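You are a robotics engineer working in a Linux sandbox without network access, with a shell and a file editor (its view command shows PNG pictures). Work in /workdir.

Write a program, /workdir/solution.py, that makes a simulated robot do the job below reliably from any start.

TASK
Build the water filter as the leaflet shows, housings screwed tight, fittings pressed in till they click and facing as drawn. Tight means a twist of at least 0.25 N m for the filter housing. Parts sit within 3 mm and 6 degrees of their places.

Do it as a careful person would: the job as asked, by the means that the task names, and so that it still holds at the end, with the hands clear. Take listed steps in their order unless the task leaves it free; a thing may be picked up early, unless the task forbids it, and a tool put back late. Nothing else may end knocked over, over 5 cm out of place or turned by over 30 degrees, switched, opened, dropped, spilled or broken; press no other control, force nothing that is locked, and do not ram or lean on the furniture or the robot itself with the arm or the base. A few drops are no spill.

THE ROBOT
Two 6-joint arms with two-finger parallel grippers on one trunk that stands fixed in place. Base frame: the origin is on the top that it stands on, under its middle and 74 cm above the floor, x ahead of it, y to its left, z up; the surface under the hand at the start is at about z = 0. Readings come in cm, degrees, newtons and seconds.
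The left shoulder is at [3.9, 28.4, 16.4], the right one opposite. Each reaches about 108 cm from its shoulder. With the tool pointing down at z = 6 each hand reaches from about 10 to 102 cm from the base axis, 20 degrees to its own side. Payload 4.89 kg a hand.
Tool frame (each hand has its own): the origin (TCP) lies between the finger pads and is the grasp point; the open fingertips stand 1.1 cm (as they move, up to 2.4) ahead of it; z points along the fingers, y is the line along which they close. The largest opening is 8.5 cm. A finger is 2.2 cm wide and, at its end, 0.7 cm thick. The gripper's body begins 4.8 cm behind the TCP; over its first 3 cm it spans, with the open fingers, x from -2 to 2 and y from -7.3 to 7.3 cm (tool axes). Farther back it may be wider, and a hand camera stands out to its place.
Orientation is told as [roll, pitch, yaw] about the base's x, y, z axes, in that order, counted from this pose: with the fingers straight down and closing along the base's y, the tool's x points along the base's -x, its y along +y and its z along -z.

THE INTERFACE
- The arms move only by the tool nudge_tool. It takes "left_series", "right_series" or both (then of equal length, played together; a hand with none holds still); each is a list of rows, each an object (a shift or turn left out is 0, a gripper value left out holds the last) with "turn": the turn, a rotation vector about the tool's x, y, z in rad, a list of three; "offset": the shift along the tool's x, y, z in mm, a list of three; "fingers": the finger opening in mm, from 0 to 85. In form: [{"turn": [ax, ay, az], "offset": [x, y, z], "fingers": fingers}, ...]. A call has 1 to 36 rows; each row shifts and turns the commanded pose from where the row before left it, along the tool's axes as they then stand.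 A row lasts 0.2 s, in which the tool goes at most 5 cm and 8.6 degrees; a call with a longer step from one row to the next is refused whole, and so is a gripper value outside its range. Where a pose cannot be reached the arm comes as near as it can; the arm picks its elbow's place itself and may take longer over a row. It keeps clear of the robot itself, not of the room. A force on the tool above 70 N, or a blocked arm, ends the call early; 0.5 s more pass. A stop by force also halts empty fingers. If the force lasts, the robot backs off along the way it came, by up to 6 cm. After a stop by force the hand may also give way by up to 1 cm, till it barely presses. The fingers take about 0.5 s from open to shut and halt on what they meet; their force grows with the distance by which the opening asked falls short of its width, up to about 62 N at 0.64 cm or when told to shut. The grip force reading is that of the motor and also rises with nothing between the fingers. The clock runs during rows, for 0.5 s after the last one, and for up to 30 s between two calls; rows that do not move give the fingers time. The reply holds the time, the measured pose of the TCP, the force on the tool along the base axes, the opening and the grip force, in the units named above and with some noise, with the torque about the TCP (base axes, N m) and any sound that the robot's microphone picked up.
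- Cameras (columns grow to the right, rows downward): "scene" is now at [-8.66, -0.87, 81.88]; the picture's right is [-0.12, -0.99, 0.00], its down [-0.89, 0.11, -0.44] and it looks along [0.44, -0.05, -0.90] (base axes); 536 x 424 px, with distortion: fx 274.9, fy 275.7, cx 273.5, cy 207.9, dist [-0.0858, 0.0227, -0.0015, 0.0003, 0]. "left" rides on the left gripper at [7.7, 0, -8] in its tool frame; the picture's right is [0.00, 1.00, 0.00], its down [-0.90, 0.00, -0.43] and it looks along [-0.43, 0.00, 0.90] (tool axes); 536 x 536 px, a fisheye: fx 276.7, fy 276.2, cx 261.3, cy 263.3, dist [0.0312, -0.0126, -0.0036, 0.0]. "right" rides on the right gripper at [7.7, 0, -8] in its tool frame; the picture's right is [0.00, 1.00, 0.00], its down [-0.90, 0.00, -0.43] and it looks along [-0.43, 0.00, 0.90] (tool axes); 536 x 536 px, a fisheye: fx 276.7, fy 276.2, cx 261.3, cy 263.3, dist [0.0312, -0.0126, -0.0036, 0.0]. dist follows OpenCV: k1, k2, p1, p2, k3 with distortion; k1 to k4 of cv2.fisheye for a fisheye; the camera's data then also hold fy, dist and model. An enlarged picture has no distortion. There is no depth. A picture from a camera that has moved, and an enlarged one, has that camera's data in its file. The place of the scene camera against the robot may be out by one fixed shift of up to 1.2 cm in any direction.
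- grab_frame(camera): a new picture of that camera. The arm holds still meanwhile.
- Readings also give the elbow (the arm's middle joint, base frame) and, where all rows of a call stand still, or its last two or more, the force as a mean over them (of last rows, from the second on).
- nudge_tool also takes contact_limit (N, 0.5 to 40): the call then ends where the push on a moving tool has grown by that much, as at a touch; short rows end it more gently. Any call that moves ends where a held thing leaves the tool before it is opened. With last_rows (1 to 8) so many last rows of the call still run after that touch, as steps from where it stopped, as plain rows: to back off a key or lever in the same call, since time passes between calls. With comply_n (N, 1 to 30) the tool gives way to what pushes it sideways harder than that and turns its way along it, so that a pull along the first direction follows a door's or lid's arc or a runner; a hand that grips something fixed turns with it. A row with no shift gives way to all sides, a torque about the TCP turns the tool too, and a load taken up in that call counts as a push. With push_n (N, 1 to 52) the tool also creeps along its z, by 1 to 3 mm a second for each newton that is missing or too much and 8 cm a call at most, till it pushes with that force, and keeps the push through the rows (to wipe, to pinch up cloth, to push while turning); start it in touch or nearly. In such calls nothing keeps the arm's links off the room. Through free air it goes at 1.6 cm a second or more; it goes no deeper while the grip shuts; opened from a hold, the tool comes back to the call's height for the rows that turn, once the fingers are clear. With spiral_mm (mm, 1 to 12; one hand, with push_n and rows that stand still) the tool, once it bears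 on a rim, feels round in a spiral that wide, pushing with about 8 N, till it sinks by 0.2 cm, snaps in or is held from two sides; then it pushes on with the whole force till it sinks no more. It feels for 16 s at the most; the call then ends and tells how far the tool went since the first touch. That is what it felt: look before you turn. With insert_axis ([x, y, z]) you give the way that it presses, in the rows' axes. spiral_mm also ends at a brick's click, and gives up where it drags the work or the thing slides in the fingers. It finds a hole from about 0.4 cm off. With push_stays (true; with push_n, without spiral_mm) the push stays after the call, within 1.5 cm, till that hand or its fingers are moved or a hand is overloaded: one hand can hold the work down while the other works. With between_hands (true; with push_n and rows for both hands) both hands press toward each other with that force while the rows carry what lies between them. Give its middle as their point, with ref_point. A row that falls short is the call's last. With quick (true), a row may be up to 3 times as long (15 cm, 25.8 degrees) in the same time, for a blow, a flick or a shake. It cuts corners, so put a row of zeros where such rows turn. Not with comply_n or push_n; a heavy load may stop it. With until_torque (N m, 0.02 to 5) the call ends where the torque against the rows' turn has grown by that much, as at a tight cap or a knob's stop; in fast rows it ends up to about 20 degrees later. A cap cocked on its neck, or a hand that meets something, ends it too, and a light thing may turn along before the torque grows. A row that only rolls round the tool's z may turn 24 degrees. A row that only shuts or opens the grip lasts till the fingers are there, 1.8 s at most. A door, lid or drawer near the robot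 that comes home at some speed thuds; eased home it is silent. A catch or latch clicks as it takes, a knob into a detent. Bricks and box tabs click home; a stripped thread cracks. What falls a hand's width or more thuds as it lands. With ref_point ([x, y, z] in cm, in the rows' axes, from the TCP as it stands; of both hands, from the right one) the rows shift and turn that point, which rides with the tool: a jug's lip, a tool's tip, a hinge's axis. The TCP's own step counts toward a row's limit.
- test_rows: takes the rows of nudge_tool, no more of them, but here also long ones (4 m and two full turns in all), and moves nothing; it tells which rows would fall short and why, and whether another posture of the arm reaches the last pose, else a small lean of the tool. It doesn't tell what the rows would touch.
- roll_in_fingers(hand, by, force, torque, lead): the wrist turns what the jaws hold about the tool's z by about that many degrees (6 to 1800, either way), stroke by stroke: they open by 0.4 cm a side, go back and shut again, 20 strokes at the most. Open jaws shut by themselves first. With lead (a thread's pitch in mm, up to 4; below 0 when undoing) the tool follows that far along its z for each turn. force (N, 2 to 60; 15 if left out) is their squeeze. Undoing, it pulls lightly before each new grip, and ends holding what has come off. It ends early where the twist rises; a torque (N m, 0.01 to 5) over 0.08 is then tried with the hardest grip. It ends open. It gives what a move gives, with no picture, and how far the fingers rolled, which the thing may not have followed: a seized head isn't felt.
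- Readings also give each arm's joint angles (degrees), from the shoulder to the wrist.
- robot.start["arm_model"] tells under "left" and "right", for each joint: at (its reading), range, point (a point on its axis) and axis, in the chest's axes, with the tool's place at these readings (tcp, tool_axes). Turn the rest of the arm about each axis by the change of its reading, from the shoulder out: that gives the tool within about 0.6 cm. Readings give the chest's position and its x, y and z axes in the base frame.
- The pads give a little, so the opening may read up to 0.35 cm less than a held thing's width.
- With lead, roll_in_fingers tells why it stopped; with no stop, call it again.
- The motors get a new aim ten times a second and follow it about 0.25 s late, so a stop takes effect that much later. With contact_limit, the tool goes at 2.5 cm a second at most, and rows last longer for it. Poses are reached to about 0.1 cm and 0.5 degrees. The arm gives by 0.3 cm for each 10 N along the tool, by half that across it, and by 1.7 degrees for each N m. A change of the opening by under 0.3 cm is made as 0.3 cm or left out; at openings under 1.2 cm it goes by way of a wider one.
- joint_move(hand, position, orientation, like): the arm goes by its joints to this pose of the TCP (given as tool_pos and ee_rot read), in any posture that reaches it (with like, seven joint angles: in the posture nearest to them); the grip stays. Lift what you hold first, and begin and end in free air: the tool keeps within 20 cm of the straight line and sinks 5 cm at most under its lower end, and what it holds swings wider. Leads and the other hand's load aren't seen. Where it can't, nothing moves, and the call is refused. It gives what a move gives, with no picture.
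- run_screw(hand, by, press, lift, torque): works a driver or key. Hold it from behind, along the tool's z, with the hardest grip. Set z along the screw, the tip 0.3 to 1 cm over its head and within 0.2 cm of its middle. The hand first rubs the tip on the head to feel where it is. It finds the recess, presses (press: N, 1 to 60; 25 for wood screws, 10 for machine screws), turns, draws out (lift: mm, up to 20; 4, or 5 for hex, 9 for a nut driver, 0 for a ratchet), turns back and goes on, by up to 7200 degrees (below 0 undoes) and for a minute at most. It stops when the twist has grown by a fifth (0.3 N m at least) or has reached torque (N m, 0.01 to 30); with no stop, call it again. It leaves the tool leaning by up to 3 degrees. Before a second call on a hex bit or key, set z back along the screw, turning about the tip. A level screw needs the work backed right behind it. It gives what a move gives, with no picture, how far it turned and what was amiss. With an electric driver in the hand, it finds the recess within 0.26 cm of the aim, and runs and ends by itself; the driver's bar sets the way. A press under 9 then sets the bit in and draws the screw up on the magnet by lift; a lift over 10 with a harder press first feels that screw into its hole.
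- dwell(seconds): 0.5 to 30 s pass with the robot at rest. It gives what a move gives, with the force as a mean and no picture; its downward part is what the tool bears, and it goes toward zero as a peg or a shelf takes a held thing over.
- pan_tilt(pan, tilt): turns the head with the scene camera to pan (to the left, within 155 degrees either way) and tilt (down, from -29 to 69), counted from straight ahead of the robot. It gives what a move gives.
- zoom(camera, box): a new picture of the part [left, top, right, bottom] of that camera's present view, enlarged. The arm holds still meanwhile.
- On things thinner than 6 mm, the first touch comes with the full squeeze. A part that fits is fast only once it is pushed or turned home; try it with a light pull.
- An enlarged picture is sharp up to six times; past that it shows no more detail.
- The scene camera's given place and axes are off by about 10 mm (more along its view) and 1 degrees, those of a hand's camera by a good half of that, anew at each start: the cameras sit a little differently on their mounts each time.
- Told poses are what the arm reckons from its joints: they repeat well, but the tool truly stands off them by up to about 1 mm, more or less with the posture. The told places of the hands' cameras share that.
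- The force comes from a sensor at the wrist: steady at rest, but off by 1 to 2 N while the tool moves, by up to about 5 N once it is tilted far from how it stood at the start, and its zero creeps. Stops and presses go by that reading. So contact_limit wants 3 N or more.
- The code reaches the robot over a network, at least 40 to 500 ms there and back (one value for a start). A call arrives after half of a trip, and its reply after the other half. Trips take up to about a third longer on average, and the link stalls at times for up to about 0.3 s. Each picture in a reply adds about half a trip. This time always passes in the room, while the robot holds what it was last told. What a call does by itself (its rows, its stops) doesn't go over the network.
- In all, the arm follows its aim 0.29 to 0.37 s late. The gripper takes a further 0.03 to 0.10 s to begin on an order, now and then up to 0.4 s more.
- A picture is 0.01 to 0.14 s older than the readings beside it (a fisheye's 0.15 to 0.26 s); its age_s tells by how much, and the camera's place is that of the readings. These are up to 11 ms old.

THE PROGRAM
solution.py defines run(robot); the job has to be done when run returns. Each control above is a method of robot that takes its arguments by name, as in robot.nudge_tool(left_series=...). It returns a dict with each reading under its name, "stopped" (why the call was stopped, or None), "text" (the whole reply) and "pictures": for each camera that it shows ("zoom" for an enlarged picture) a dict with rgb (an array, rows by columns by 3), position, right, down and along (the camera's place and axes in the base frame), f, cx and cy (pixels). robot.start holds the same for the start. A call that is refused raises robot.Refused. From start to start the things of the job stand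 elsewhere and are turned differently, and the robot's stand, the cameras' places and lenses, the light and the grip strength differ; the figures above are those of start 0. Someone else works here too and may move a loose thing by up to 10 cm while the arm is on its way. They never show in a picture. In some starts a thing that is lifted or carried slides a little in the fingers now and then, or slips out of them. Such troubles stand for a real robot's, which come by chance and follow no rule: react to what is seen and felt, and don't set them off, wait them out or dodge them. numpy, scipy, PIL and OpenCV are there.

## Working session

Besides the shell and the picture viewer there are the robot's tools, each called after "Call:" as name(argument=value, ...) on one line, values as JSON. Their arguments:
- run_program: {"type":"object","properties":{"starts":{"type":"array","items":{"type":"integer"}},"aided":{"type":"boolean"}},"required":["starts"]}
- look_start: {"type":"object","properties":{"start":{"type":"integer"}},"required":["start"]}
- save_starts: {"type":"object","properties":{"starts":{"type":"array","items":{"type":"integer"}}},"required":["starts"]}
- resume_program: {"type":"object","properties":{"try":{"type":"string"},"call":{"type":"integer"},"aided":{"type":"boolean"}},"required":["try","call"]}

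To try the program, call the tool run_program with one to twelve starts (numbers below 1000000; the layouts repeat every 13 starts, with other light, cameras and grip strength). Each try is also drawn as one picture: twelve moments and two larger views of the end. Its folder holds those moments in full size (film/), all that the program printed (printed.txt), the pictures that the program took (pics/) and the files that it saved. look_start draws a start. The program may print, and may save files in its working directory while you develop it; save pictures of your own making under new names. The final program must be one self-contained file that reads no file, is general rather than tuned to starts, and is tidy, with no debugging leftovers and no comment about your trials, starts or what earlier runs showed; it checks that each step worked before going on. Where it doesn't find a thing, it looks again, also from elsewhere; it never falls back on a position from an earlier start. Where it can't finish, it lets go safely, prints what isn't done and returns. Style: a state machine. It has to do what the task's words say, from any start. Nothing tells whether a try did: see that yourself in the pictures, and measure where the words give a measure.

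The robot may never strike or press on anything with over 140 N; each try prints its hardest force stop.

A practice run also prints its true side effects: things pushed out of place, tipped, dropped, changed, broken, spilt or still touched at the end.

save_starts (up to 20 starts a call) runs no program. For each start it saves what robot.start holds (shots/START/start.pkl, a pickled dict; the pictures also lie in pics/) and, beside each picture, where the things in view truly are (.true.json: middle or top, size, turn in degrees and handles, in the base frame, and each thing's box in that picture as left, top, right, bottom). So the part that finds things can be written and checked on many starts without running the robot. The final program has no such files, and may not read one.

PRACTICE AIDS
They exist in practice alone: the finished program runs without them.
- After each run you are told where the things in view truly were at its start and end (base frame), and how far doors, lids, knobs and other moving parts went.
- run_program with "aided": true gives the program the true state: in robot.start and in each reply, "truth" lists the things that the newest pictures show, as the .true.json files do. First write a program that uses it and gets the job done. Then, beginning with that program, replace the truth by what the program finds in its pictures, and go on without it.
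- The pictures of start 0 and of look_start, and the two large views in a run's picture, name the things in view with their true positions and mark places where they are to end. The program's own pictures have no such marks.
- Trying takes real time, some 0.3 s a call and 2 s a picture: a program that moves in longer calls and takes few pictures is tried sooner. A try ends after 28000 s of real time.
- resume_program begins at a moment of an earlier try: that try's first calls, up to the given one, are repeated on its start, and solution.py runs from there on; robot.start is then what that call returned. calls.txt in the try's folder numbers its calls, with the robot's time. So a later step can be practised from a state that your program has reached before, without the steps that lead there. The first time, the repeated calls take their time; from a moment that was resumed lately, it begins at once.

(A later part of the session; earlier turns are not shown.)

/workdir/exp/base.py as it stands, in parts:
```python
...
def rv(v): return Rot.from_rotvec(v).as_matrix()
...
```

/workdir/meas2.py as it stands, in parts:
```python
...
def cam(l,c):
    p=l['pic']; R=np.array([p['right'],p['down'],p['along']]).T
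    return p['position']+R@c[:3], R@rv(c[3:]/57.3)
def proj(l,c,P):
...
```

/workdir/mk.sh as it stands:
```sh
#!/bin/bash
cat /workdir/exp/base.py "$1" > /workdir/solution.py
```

View /workdir/v/a.png

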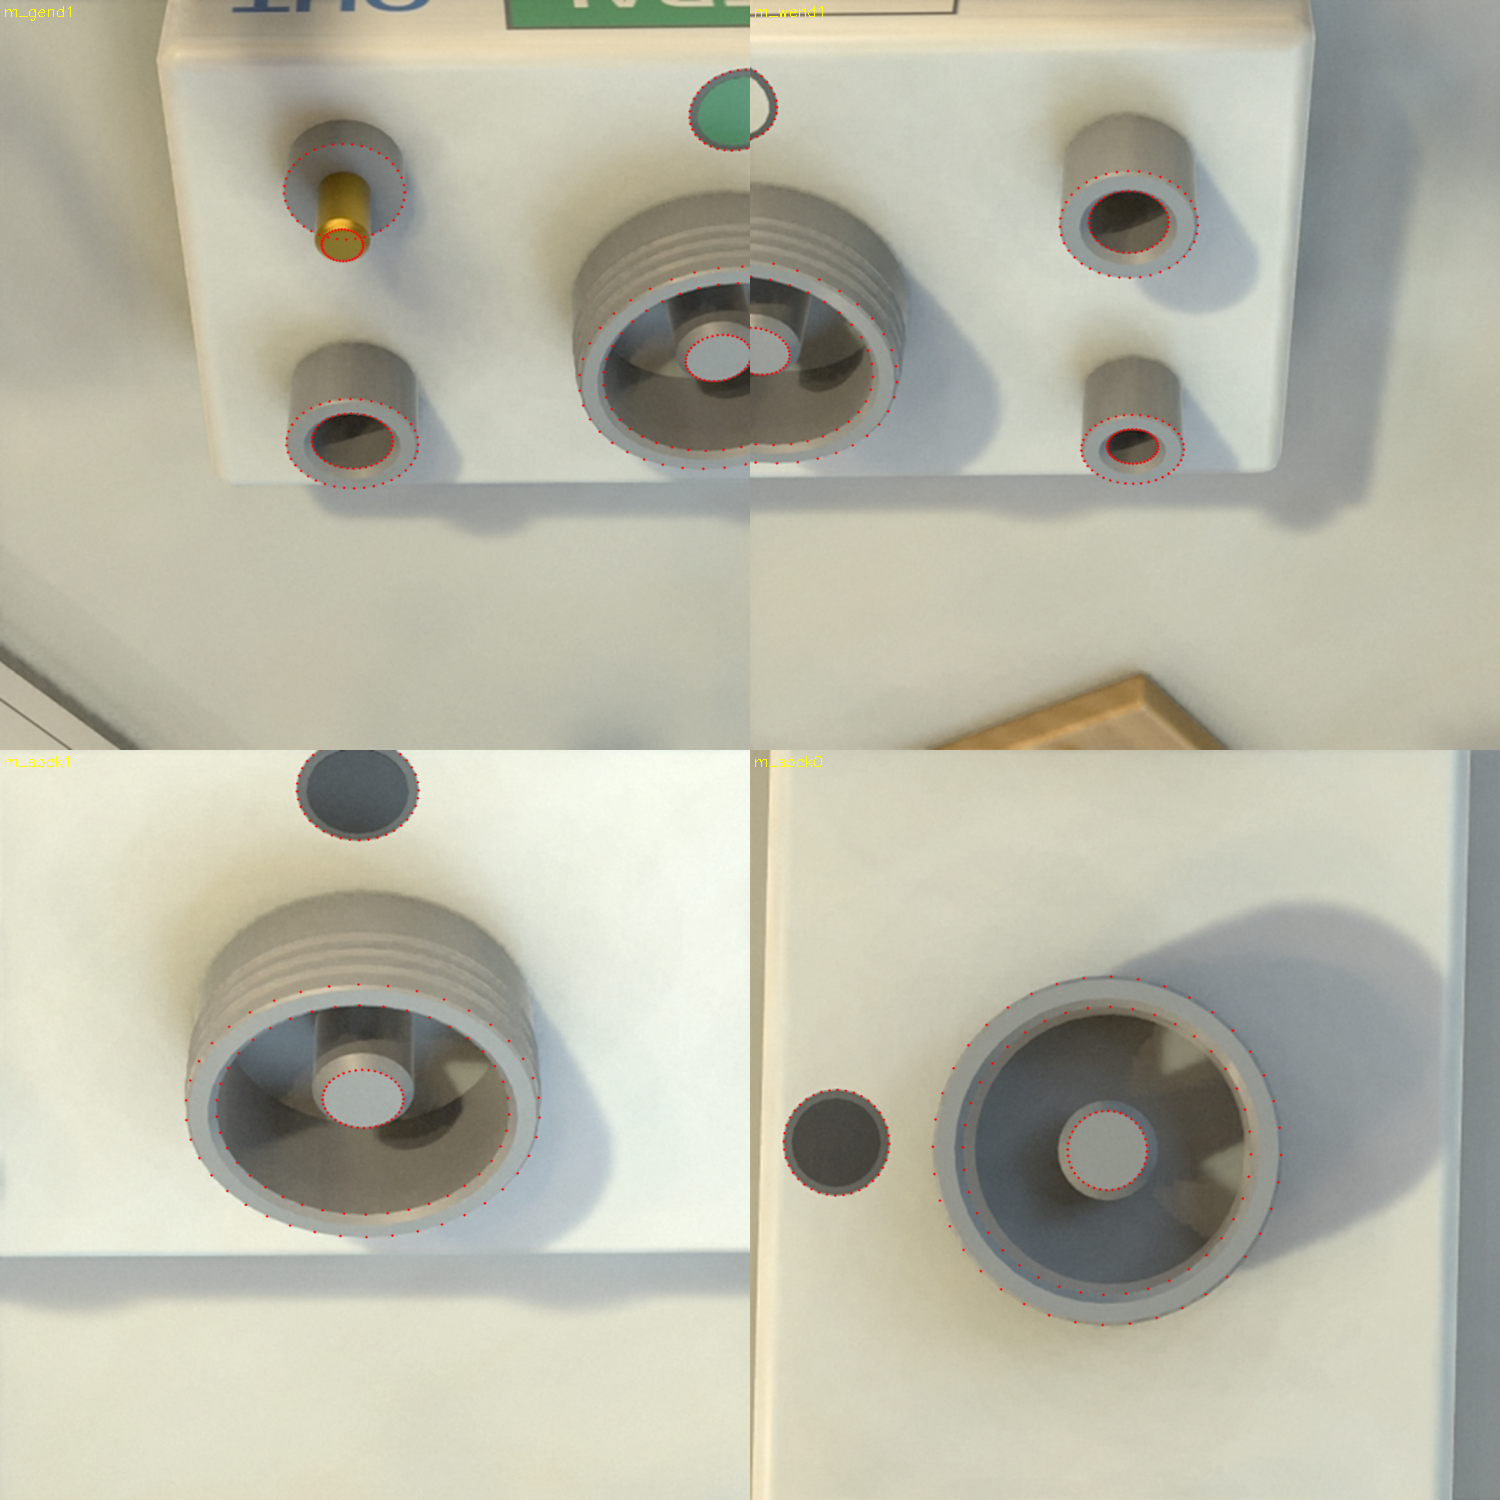

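```bash
cd /workdir
cat > rect.py <<'E'
import sys; sys.path.insert(0,'/workdir/exp')
from base import *
def cam(l,c):
    p=l['pic']; R=np.array([p['right'],p['down'],p['along']]).T
    return p['position']+R@c[:3], R@rv(c[3:6]/57.3)
def proj(l,c,P):
    C,R=cam(l,c); d=(P-C)@R; p=l['pic']
    return d[...,:2]/d[...,2:]*p['f']+[p['cx'],p['cy']]
def rectify(l,c,O,ex,ey,xr,yr,ppc,g=.6,grid=1):
    xs=np.arange(xr[0],xr[1],1/ppc); ys=np.arange(yr[1],yr[0],-1/ppc)
    P=np.array(O)+xs[None,:,None]*np.array(ex)+ys[:,None,None]*np.array(ey)
    u=proj(l,c,P).astype(np.float32)
    im=cv2.remap(l['pic']['rgb'][...,::-1],u[...,0],u[...,1],cv2.INTER_CUBIC)
    im=(255*np.clip(im/np.percentile(im,99.5),0,1)**g).astype(np.uint8)
    ov=im.copy()
    for x in np.arange(np.ceil(xr[0]/grid)*grid,xr[1],grid):
        k=int(round((x-xr[0])*ppc)); ov[:,k:k+1]=(0,0,255) if x==0 else (0,255,0); cv2.putText(ov,'%g'%x,(k+2,12),0,.4,(0,0,255),1)
    for y in np.arange(np.ceil(yr[0]/grid)*grid,yr[1],grid):
        k=int(round((yr[1]-y)*ppc)); ov[k:k+1]=(0,0,255) if y==0 else (0,255,0); cv2.putText(ov,'%g'%y,(2,k-2),0,.4,(0,0,255),1)
    return cv2.addWeighted(im,.5,ov,.5,0)
E
python3 - <<'E'
from rect import *
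L={l['name']:l for l in pickle.load(open('runs/007_start12/log.pkl','rb'))}
c=np.load('cal12.npy')
o=[]
for n in ['grip0','grip1','grip2','grip3']:
    l=L[n]; p,R=l['other']; print(l['w'])
    if n=='grip0': o.append(rectify(l,c,p,R[:,0],R[:,2],(-7,12),(-19,3),34,g=.45))
    else: o.append(rectify(l,c,p+R[:,0]*1.1,R[:,1],R[:,2],(-9.5,9.5),(-19,3),34,g=.45))
cv2.imwrite('v/a.png',np.vstack([np.hstack(o[:2]),np.hstack(o[2:])[:480]]))
E
```

```text
8.53
8.53
4.0
0.0
```

View /workdir/v/a.png

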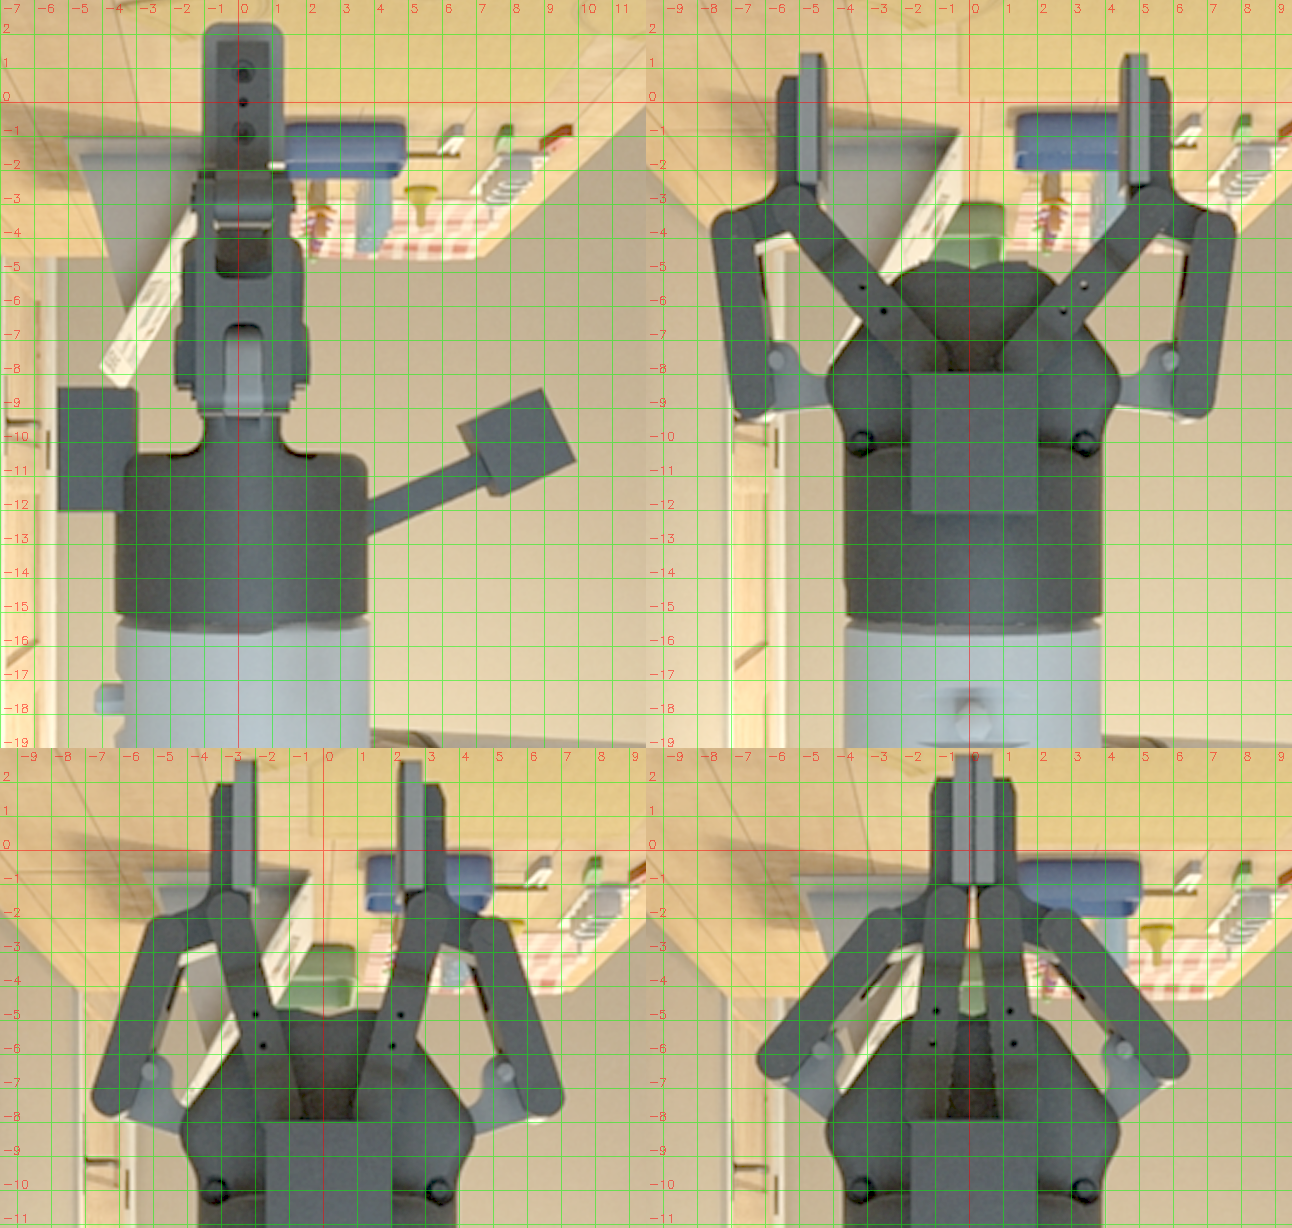

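```bash
cd /workdir
cat > src/00_head.py <<'E'
"""Builds the water filter of the leaflet.

Lengths are in cm, angles in degrees, forces in N. A pose is a 4 x 4 matrix in the robot's base
frame. Every part has its own frame: z points up as it sits in the finished filter, and the origin
is at its foot.
"""
import itertools

import cv2
import numpy as np
from scipy import ndimage
from scipy.spatial.transform import Rotation

E
cat > src/10_geometry.py <<'E'
# ------------------------------------------------------------------------------------- geometry

X, Y, Z = np.eye(3)


def unit(v):
    v = np.asarray(v, float)
    return v / np.maximum(np.linalg.norm(v, axis=-1, keepdims=True), 1e-9)


def turn(axis, degrees):
    return cv2.Rodrigues(unit(axis) * np.radians(degrees))[0]


def turn_vector(R):
    """The rotation vector of R, in degrees."""
    return np.degrees(Rotation.from_matrix(R).as_rotvec())


def angle(a, b):
    return np.degrees(np.arccos(np.clip(unit(a) @ unit(b), -1, 1)))


def angle_about(axis, a, b):
    """The turn about a unit axis that takes a to b."""
    return np.degrees(np.arctan2(np.cross(a, b) @ axis, a @ b - (a @ axis) * (b @ axis)))


def swing(a, b):
    """The smallest rotation that takes direction a to direction b."""
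    axis = np.cross(a, b)
    return turn(axis if np.linalg.norm(axis) > 1e-9 else across(a), angle(a, b))


def across(a):
    return unit(np.cross(a, X if abs(unit(a)[0]) < 0.7 else Y))


def wrap(degrees):
    return (degrees + 180) % 360 - 180


def pose(position=(0, 0, 0), R=None):
    T = np.eye(4)
    T[:3, 3] = position
    if R is not None:
        T[:3, :3] = R
    return T


def flat_pose(x, y, yaw, z=0.0):
    return pose((x, y, z), turn(Z, yaw))


def inverse(T):
    return pose(-T[:3, :3].T @ T[:3, 3], T[:3, :3].T)


def carry(T, points):
    return np.asarray(points, float) @ T[:3, :3].T + T[:3, 3]


def shifted(T, shift):
    return pose(T[:3, 3] + shift, T[:3, :3])


def pivoted(T, R, point):
    return pose(point + R @ (T[:3, 3] - point), R @ T[:3, :3])


def twisted(T, twist, point):
    """T shifted by twist[:3] and turned about the point by twist[3:] (radians)."""
    return shifted(pivoted(T, cv2.Rodrigues(np.array(twist[3:]))[0], point), twist[:3])


def tube(start, end, radius, end_radius=None, bore=0.0, edges=True):
    """A cylinder, cone or pipe. Without edges only its sides show as lines in a picture."""
    return np.r_[start, end, radius, radius if end_radius is None else end_radius, bore, edges]


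def lathe(profile, at=(0, 0, 0), axis=Z, bore=0.0):
    """The tubes of a turned body, from its (height, radius) corners."""
    at, axis = np.array(at, float), np.array(axis, float)
    return [tube(at + axis * z0, at + axis * z1, r0, r1, bore)
            for (z0, r0), (z1, r1) in zip(profile, profile[1:]) if z1 > z0]


def box(low, high):
    return np.r_[np.minimum(low, high), np.maximum(low, high)]


class Shape:
    """A rigid body made of tubes and boxes, with printed circles (centre, normal, radius) and lines."""

    def __init__(self, tubes=(), boxes=(), circles=(), lines=(), box_edges=False, step=0.25):
        tubes = np.reshape(tubes, (-1, 10))
        self.boxes = np.reshape(boxes, (-1, 6))
        self.start, self.axis = tubes[:, :3], unit(tubes[:, 3:6] - tubes[:, :3])
        self.length = np.linalg.norm(tubes[:, 3:6] - tubes[:, :3], axis=1)
        self.radii, self.bore, self.step = tubes[:, 6:8], tubes[:, 8], step
        self.circles, self.lines = list(circles), list(lines)
        for row, axis in zip(tubes[tubes[:, 9] > 0], self.axis[tubes[:, 9] > 0]):
            self.circles += [(centre, axis, r) for centre, outer in ((row[:3], row[6]), (row[3:6], row[7]))
                             for r in (outer, row[8]) if r > 0]
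        if box_edges:
            for low_high in self.boxes:
                corners = np.array(list(itertools.product(*low_high.reshape(2, 3).T)))
                self.lines += [(corners[i], corners[i | bit]) for i in range(8) for bit in (1, 2, 4)
                               if not i & bit]
        reach = self.radii.max(axis=1)[:, None] * np.sqrt(np.clip(1 - self.axis ** 2, 0, 1))
        hull = np.vstack([end + side * reach for end in (tubes[:, :3], tubes[:, 3:6]) for side in (-1, 1)]
                         + [self.boxes.reshape(-1, 3)])
        self.centre = (hull.min(axis=0) + hull.max(axis=0)) / 2
        self.size = np.linalg.norm(hull.max(axis=0) - hull.min(axis=0)) / 2
        self._creases = self._skin = None

    def creases(self):
        """Points on the fixed lines of the shape, and the lines' directions there."""
        if self._creases is None:
            found = [np.zeros((0, 6))]
            for centre, axis, radius in self.circles:
                a = np.linspace(0, 2 * np.pi, max(14, int(6.3 * radius / self.step)), endpoint=False)[:, None]
                out = np.cos(a) * across(axis) + np.sin(a) * np.cross(axis, across(axis))
                found.append(np.c_[centre + radius * out, np.cross(axis, out)])
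            for a, b in np.reshape(self.lines, (-1, 2, 3)):
                n = max(2, int(np.linalg.norm(b - a) / self.step))
                found.append(np.c_[a + (np.arange(n)[:, None] + 0.5) / n * (b - a), np.tile(unit(b - a), (n, 1))])
            found = np.vstack(found)
            self._creases = found[np.sort(np.unique(found[:, :3].round(3) + 0.0, axis=0, return_index=True)[1])]
        return self._creases

    def contour(self, eye):
        """The points of all lines that may show from the eye, and the lines' directions."""
        found = [self.creases()]
        for start, axis, length, (r0, r1) in zip(self.start, self.axis, self.length, self.radii):
            sight = eye - start
            height, out = sight @ axis, sight - (sight @ axis) * axis
            cos = (r0 + (r1 - r0) * height / length) / max(np.linalg.norm(out), 1e-6)
            n = int(round(length / self.step))
            if abs(cos) < 0.98 and n:
                part = (np.arange(n)[:, None] + 0.5) / n
                for side in (-1, 1):
                    rim = cos * unit(out) + side * np.sqrt(1 - cos * cos) * np.cross(axis, unit(out))
                    line = axis * length + (r1 - r0) * rim
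                    found.append(np.c_[start + r0 * rim + part * line, np.tile(unit(line), (n, 1))])
        found = np.vstack(found)
        return found[:, :3], found[:, 3:]

    def first_hit(self, eye, points, slim=0.0):
        """Where the rays from the eye first meet the shape: 1 is at the point, inf is nowhere."""
        ray = points - eye
        hit = np.full(len(points), np.inf)
        if len(self.start):
            sight = eye - self.start
            height, climb = (sight * self.axis).sum(axis=1), ray @ self.axis.T
            climb = np.where(np.abs(climb) < 1e-9, 1e-9, climb)
            a = np.maximum((ray * ray).sum(axis=1)[:, None] - climb ** 2, 1e-9)
            middle = (climb * height - ray @ sight.T) / a
            miss = (sight * sight).sum(axis=1) - height ** 2 - a * middle ** 2
            outer = np.sqrt(np.maximum((self.radii.min(axis=1) - slim) ** 2 - miss, 0) / a)
            inner = np.sqrt(np.maximum(((self.bore + slim) * (self.bore > 0)) ** 2 - miss, 0) / a)
            t0, t1 = (slim - height) / climb, (self.length - slim - height) / climb
            enter = np.maximum(middle - outer, np.minimum(t0, t1))
            leave = np.minimum(middle + outer, np.maximum(t0, t1))
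            enter = np.where(np.abs(enter - middle) < inner, middle + inner, enter)
            hit = np.where((enter < leave) & (enter > 0), enter, np.inf).min(axis=1)
        if len(self.boxes):
            ray = np.where(np.abs(ray) < 1e-9, 1e-9, ray)[:, None]
            t0, t1 = (self.boxes[:, :3] + slim - eye) / ray, (self.boxes[:, 3:] - slim - eye) / ray
            enter, leave = np.minimum(t0, t1).max(axis=2), np.maximum(t0, t1).min(axis=2)
            hit = np.minimum(hit, np.where((enter < leave) & (enter > 0), enter, np.inf).min(axis=1))
        return hit

    def distance(self, points):
        """The signed distance of points from the shape."""
        best = np.full(len(points), np.inf)
        if len(self.start):
            height = points @ self.axis.T - (self.start * self.axis).sum(axis=1)
            square = ((points * points).sum(axis=1)[:, None] - 2 * points @ self.start.T
                      + (self.start * self.start).sum(axis=1))
            off = np.sqrt(np.maximum(square - height ** 2, 0))
            radius = self.radii[:, 0] + np.diff(self.radii)[:, 0] * np.clip(height / self.length, 0, 1)
            side = np.maximum(off - radius, np.where(self.bore > 0, self.bore, -np.inf) - off)
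            end = np.abs(height - self.length / 2) - self.length / 2
            best = (np.hypot(np.maximum(side, 0), np.maximum(end, 0))
                    + np.minimum(np.maximum(side, end), 0)).min(axis=1)
        for low_high in self.boxes:
            out = np.maximum(low_high[:3] - points, points - low_high[3:])
            best = np.minimum(best, np.linalg.norm(np.maximum(out, 0), axis=1) + np.minimum(out.max(axis=1), 0))
        return best

    def skin(self):
        """Points spread over the outside of the tubes."""
        if self._skin is None:
            found = []
            for start, axis, length, (r0, r1) in zip(self.start, self.axis, self.length, self.radii):
                a = np.linspace(0, 2 * np.pi, max(8, int(9 * max(r0, r1))), endpoint=False)[:, None]
                out = np.cos(a) * across(axis) + np.sin(a) * np.cross(axis, across(axis))
                found += [start + axis * length * part + (r0 + (r1 - r0) * part) * out
                          for part in np.linspace(0, 1, 2 + int(length / 1.2))]
            self._skin = np.unique(np.vstack(found).round(3) + 0.0, axis=0)
        return self._skin


E
cat > src/20_parts.py <<'E'
# ---------------------------------------------------------------------------------------- parts

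SLAB_TOP, BOSS_TOP, SOCKET_TOP = 3.2, 5.0, 4.6
STAGES = {'white': -8.5, 'black': 0.0, 'green': 8.5}
PORTS = {'elbow': (-14.3, -2.4), 'gauge': (-14.3, 2.4), 'knob': (14.3, -2.7), 'spout': (14.3, 2.0)}


def base_shape():
    tubes, circles = [], []
    for x in STAGES.values():
        tubes += lathe([(SLAB_TOP, 2.2), (BOSS_TOP, 2.2)], (x, 0, 0), bore=1.825)
        tubes += lathe([(SLAB_TOP, 0.625), (4.53, 0.625), (4.65, 0.505)], (x, 0, 0))
        circles.append((np.array([x, -3.7, 3.25]), Z, 0.714))
    for port, outer, bore in (('elbow', 1.0, 0.575), ('gauge', 0.85, 0.425), ('spout', 1.1, 0.675)):
        tubes += lathe([(SLAB_TOP, outer), (SOCKET_TOP - 0.08, outer)], PORTS[port] + (0,), bore=bore)
        tubes.append(tube(PORTS[port] + (SOCKET_TOP - 0.08,), PORTS[port] + (SOCKET_TOP,), outer))
    tubes += lathe([(SLAB_TOP, 0.9), (3.84, 0.9), (3.84, 0.4), (4.95, 0.4), (5.05, 0.3)], PORTS['knob'] + (0,))
    return Shape(tubes, [box((-17, -4.8, 0), (17, 4.8, SLAB_TOP))], circles)


BASE = base_shape()

E
cat > src/30_vision.py <<'E'
# --------------------------------------------------------------------------------------- vision

class Camera:
    """What has been learnt about one camera: how it sits off its told place, and its white."""

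    def __init__(self, name, lens):
        self.name, self.lens = name, lens
        self.fix = np.eye(4)
        self.white = np.maximum(np.percentile(lens['rgb'].reshape(-1, 3), 85, axis=0), 20.0)

    def box_around(self, told, point, width):
        """The part of the full picture that shows a ball of that width around the point."""
        lens = self.lens
        centre = carry(inverse(told @ self.fix), point)
        a = np.linspace(0, 2 * np.pi, 12, endpoint=False)[:, None]
        rim = centre + width / 2 * (np.cos(a) * across(centre) + np.sin(a) * np.cross(unit(centre), across(centre)))
        off = np.linalg.norm(rim[:, :2], axis=1)
        theta = np.minimum(np.arctan2(off, rim[:, 2]), 1.0)
        r = theta if lens['model'] == 'fisheye' else np.tan(theta)
        r = r * (1 + lens['dist'][0] * r ** 2 + lens['dist'][1] * r ** 4)
        pixels = unit(rim[:, :2]) * r[:, None] * (lens['f'], lens['fy']) + (lens['cx'], lens['cy'])
        middle, half = (pixels.min(axis=0) + pixels.max(axis=0)) / 2, max(np.ptp(pixels, axis=0).max() / 2, 45)
        limit = np.array(lens['rgb'].shape[1::-1])
        half = np.minimum(half, limit / 2)
        middle = np.clip(middle, half, limit - half)
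        return [int(v) for v in np.r_[middle - half, middle + half]]


def told_pose(picture):
    axes = np.array([picture['right'], picture['down'], picture['along']]).T
    return pose(picture['position'], Rotation.from_matrix(axes).as_matrix())


class View:
    """An enlarged picture, with the pieces of the robot (shape, pose) that may stand in it."""

    def __init__(self, camera, picture, robot_pieces=()):
        self.camera, self.robot_pieces = camera, list(robot_pieces)
        self.told, self.rgb = told_pose(picture), picture['rgb']
        self.f, self.middle = picture['f'], np.array([picture['cx'], picture['cy']])
        self.limit = np.array(self.rgb.shape[1::-1]) - 1
        self.tones = cv2.GaussianBlur(np.log(self.rgb.astype(np.float32) + 16), (0, 0), 0.9)
        self.cache = {}

    @property
    def T(self):
        return self.told @ self.camera.fix

    @property
    def eye(self):
        return self.T[:3, 3]

    def project(self, points):
        local = carry(inverse(self.T), points)
        return local[..., :2] / np.maximum(local[..., 2:], 0.1) * self.f + self.middle

    def on_plane(self, pixels, height):
        """The points at that height which show at the pixels."""
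        flat = (np.asarray(pixels, float) - self.middle) / self.f
        ray = np.concatenate([flat, np.ones(flat.shape[:-1] + (1,))], axis=-1) @ self.T[:3, :3].T
        return self.eye + ray * (height - self.eye[2]) / np.minimum(ray[..., 2:], -1e-3)

    def inside(self, pixels, border=3):
        return ((pixels > border) & (pixels < self.limit - border)).all(axis=-1)

    def hidden(self, points, others=()):
        """Which points lie behind the robot or behind one of the other bodies (shape, pose)."""
        behind = np.zeros(len(points), bool)
        for shape, T in list(others) + self.robot_pieces:
            back = inverse(T)
            behind |= shape.first_hit(carry(back, self.eye), carry(back, points), -0.05) < 0.999
        return behind


def sample(image, pixels):
    pixels = np.asarray(pixels, np.float32)
    return cv2.remap(image, pixels[..., 0], pixels[..., 1], cv2.INTER_LINEAR, borderMode=cv2.BORDER_REPLICATE)


class Outline:
    """The lines of a shape that show in a view, as points in the shape's frame.

    side is 1 or -1 where a line parts the shape from what lies behind it (the sign tells on which
    side the shape is), and 0 on inner lines."""

    def __init__(self, view, shape, T, others=()):
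        self.view = view
        eye = carry(inverse(T), view.eye)
        points, along = shape.contour(eye)
        normal = np.cross(along, unit(points - eye))
        keep = (np.linalg.norm(normal, axis=1) > 0.15) & view.inside(view.project(carry(T, points)))
        keep[keep] = shape.first_hit(eye, points[keep], 0.025) > 1
        self.expected = max(keep.sum(), 1)
        keep[keep] = ~view.hidden(carry(T, points[keep]), others)
        self.points, self.along = points[keep], along[keep]
        nudge = 0.16 * unit(normal[keep])
        self.side = (np.isfinite(shape.first_hit(eye, self.points - nudge)).astype(int)
                     - np.isfinite(shape.first_hit(eye, self.points + nudge)))

    def match(self, T, reach, tint=None):
        """Looks across each line for the nearest clear edge, about `reach` far.

        With a tint (weights of red, green and blue), an outer line only takes an edge at which the
        tint is higher on the shape's side. Returns the points, the directions in which they have
        to move, how far, and how clear the edge was."""
        view, points = self.view, carry(T, self.points)
        if not len(points):
            return points, points, np.zeros(0), np.zeros(0)
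        normal = unit(np.cross(self.along @ T[:3, :3].T, points - view.eye))
        pixels = view.project(points)
        forward = unit(view.project(points + 0.01 * self.along @ T[:3, :3].T) - pixels)
        stride = (view.project(points + 0.01 * normal) - pixels) / 0.01
        sideways = forward[:, ::-1] * (1, -1)
        scale = (stride * sideways).sum(axis=1)
        sideways, scale = sideways * np.sign(scale)[:, None], np.abs(scale)
        spread = np.maximum(reach * scale, 1.2)[:, None]
        half = int(min(2.5 * spread.max(), 70)) + 3
        steps = np.arange(-half, half + 1.0)
        line = pixels[:, None] + sideways[:, None] * steps[:, None]
        tones = sum(sample(view.tones, line + shift * forward[:, None]) for shift in (-1.7, 0, 1.7)) / 3
        rise = tones[:, 2:] - tones[:, :-2]
        strength = np.linalg.norm(rise, axis=2)
        peak = (strength[:, 1:-1] >= strength[:, 2:]) & (strength[:, 1:-1] > strength[:, :-2])
        clear = peak * strength[:, 1:-1] ** 2 / (strength[:, 1:-1] ** 2 + EDGE_STRENGTH ** 2)
        if tint is not None:
            agrees = -self.side[:, None] * (rise[:, 1:-1] @ unit(tint)) / (strength[:, 1:-1] + 1e-6)
            clear = clear * np.where(self.side[:, None] == 0, 1, np.clip(0.4 + 2.5 * agrees, 0.1, 1))
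        rows = np.arange(len(points))
        best = (clear * np.exp(-0.5 * (steps[2:-2] / spread) ** 2)).argmax(axis=1)
        before, here, after = (strength[rows, best + k] for k in range(3))
        offset = steps[2:-2][best] + np.clip((after - before) / np.maximum(4 * here - 2 * (before + after), 1e-6), -1, 1)
        weight = clear[rows, best] * np.exp(-0.5 * (offset / (1.5 * spread[:, 0])) ** 2)
        return points, normal, offset / scale, weight


EDGE_STRENGTH = 0.06


def robust_solve(lever, miss, weight, reach, stiffness, drift):
    """The step that best moves edge points by `miss`, against springs that hold the unknowns at home."""
    step = np.zeros(lever.shape[1])
    for width in (2.0, 1.0, 0.6):
        w = weight / (1 + ((miss - lever @ step) / (width * reach)) ** 2) / max(reach, 0.08) ** 2
        step = np.linalg.solve(lever.T @ (w[:, None] * lever) + np.diag(stiffness),
                               lever.T @ (w * miss) - stiffness * drift)
    return step


def fit(shape, T, views, reaches, slack, others=(), tint=None, axes=None):
    """Moves a shape until its lines lie on the edges of the views.

    slack tells how far it may be off: three shifts and three turns, along the given axes."""
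    axes = np.eye(3) if axes is None else axes
    stiffness = 4 / (np.array(slack, float) * np.repeat([1, np.pi / 180], 3) + 1e-6) ** 2
    drift = np.zeros(6)
    for reach in reaches:
        outlines = [Outline(view, shape, T, others) for view in views]
        for _ in range(2):
            points, normal, miss, weight = map(np.concatenate, zip(*(o.match(T, reach, tint) for o in outlines)))
            centre = carry(T, shape.centre)
            lever = np.c_[normal @ axes, np.cross(points - centre, normal) @ axes]
            step = robust_solve(lever, miss, weight, reach, stiffness, drift)
            drift += step
            T = twisted(T, np.r_[axes @ step[:3], axes @ step[3:]], centre)
    return T


def agreement(shape, T, views, others=(), tint=None, reach=0.05):
    """The share of a shape's visible lines that lie on edges, and the share that is visible."""
    outlines = [Outline(view, shape, T, others) for view in views]
    weight = np.concatenate([o.match(T, reach, tint)[3] for o in outlines])
    worth = np.concatenate([np.where(o.side == 0, 0.5, 1) for o in outlines])
    return weight @ worth / (worth.sum() + 5), len(weight) / sum(o.expected for o in outlines)


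def calibrate(camera, base, views, reaches, others=()):
    """Finds how a hand's camera sits on its mount, together with the pose of the filter base."""
    stiffness = 4 / np.r_[2, 2, 0.1, [1.0] * 3, [0.02] * 3] ** 2
    drift = np.zeros(9)
    for reach in reaches:
        outlines = [Outline(view, BASE, base, others) for view in views]
        for _ in range(2):
            levers, misses, weights = [], [], []
            for outline in outlines:
                points, normal, miss, weight = outline.match(base, reach)
                axes, eye = outline.view.T[:3, :3], outline.view.eye
                levers.append(np.c_[normal[:, :2], np.cross(points - base[:3, 3], normal)[:, 2],
                                    -normal @ axes, -np.cross(points - eye, normal) @ axes])
                misses.append(miss)
                weights.append(weight)
            step = robust_solve(np.vstack(levers), np.concatenate(misses), np.concatenate(weights), reach,
                                stiffness, drift)
            drift += step
            base = twisted(base, np.r_[step[:2], 0, 0, 0, step[2]], base[:3, 3])
            camera.fix = camera.fix @ twisted(np.eye(4), step[3:], np.zeros(3))
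    return base


E
cat > ov.py <<'E'
# offline helpers: load the program's modules, draw overlays
import glob,pickle,time,json,os,sys
for _f in sorted(glob.glob('/workdir/src/*.py')): exec(compile(open(_f).read(),_f,'exec'))
def draw(view,items,scale=1.5,g=.65,crop=None):
    im=view.rgb[...,::-1]; im=(255*np.clip(im/np.percentile(im,99.7),0,1)**g).astype(np.uint8)
    o=np.zeros(2)
    if crop is not None:
        u=view.project(np.array(crop[0],float)); h=crop[1]/2*view.f/np.linalg.norm(view.eye-crop[0]); scale=crop[2]/2/h; o=u-h
        im=cv2.warpAffine(im,np.array([[scale,0,-o[0]*scale],[0,scale,-o[1]*scale]]),(crop[2],crop[2]),flags=cv2.INTER_CUBIC)
    else:
        im=cv2.warpAffine(im,np.array([[scale,0,0],[0,scale,0.]]),(int(im.shape[1]*scale),int(im.shape[0]*scale)),flags=cv2.INTER_CUBIC)
    for it in items:
        ol=Outline(view,it[0],it[1])
        for u,s in zip(view.project(carry(it[1],ol.points)),ol.side):
            cv2.circle(im,tuple(np.round((u-o)*scale*8).astype(int)),8,(it[2] if len(it)>2 else (0,0,255) if s else (0,255,255)),-1,cv2.LINE_AA,3)
    return im
def sheet(ims,cols,out):
    h=max(i.shape[0] for i in ims); w=max(i.shape[1] for i in ims)
    ims=[np.pad(i,((0,h-i.shape[0]),(0,w-i.shape[1]),(0,0))) for i in ims]
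    while len(ims)%cols: ims.append(np.zeros_like(ims[0]))
    cv2.imwrite(out,np.vstack([np.hstack(ims[i:i+cols]) for i in range(0,len(ims),cols)]))
def show(T): return '%s tilt %.1f yaw %.1f'%(T[:3,3].round(2),angle(T[:3,2],Z),np.degrees(np.arctan2(T[1,0],T[0,0])))
np.set_printoptions(suppress=True,precision=3,linewidth=170)
E
python3 - <<'E'
from ov import *
for run,s,h,b in [('007_start12',12,'left',(29.3,5.9,-32)),('006_start11',11,'right',(23.9,-3.1,22))]:
  L={l['name']:l for l in pickle.load(open(f'runs/{run}/log.pkl','rb'))}
  for names in (['b0','b1','b2','b3','b4'],['b0','b1','b2'],['b1','b2'],['b1','b3','b4'],['gend0','gend1','wend1','wend2','sock2','b0','b1','b2']):
    if names[0] not in L: continue
    cam=Camera(h,pickle.load(open(f'shots/{s}/start.pkl','rb'))['pictures'][h])
    V=[View(cam,L[n]['pic']) for n in names]
    t=time.time()
    B=calibrate(cam,flat_pose(*b),V,[.6,.4,.2,.1,.05,.03])
    print(show(B),cam.fix[:3,3],turn_vector(cam.fix[:3,:3]),'tcp',carry(cam.fix,[0,3.1,12.3])-[0,3.1,12.3],np.round(agreement(BASE,B,V),2),'%.1fs'%(time.time()-t))
    if len(names) in(5,8): pickle.dump((cam.fix,B),open(f'cal{s}.pkl','wb'))
sheet([draw(v,[(BASE,B)]) for v in V[:2]],2,'v/a.png')
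E
```

```text
[29.17  5.8   0.  ] tilt 0.0 yaw -31.5 [ 0.467 -0.303 -0.082] [-0.172 -0.392  0.168] tcp [ 0.374 -0.267 -0.091] [0.81 1.  ] 0.3s
[29.17  5.79  0.  ] tilt 0.0 yaw -31.3 [ 0.467 -0.278 -0.073] [-0.137 -0.401  0.013] tcp [ 0.381 -0.248 -0.081] [0.79 1.  ] 0.1s
[29.17  5.79  0.  ] tilt 0.0 yaw -31.2 [ 0.269 -0.083 -0.085] [ 0.162 -0.11  -0.027] tcp [ 0.247 -0.118 -0.076] [0.77 1.  ] 0.1s
[29.17  5.81  0.  ] tilt 0.0 yaw -31.4 [ 0.445 -0.247 -0.1  ] [-0.074 -0.351  0.101] tcp [ 0.365 -0.231 -0.104] [0.81 1.  ] 0.2s
[29.17  5.8   0.  ] tilt 0.0 yaw -31.5 [ 0.299 -0.378 -0.071] [-0.28  -0.159  0.131] tcp [ 0.258 -0.318 -0.086] [0.8 1. ] 0.3s
[23.95 -3.    0.  ] tilt 0.0 yaw 22.2 [ 0.543  0.164 -0.56 ] [-0.115 -0.606  0.399] tcp [ 0.392  0.188 -0.567] [0.77 1.  ] 0.2s
[23.96 -3.    0.  ] tilt 0.0 yaw 22.8 [ 0.431  0.035 -0.592] [-0.282 -0.442 -0.268] tcp [ 0.351  0.096 -0.608] [0.76 1.  ] 0.1s
[24.04 -3.22  0.  ] tilt 0.0 yaw 22.6 [ 0.12   0.109 -0.743] [ 0.138 -0.15  -0.021] tcp [ 0.089  0.08  -0.736] [0.72 1.  ] 0.1s
[23.96 -3.    0.  ] tilt 0.0 yaw 22.0 [ 0.559  0.129 -0.533] [-0.182 -0.635  0.536] tcp [ 0.394  0.168 -0.544] [0.77 1.  ] 0.2s
```

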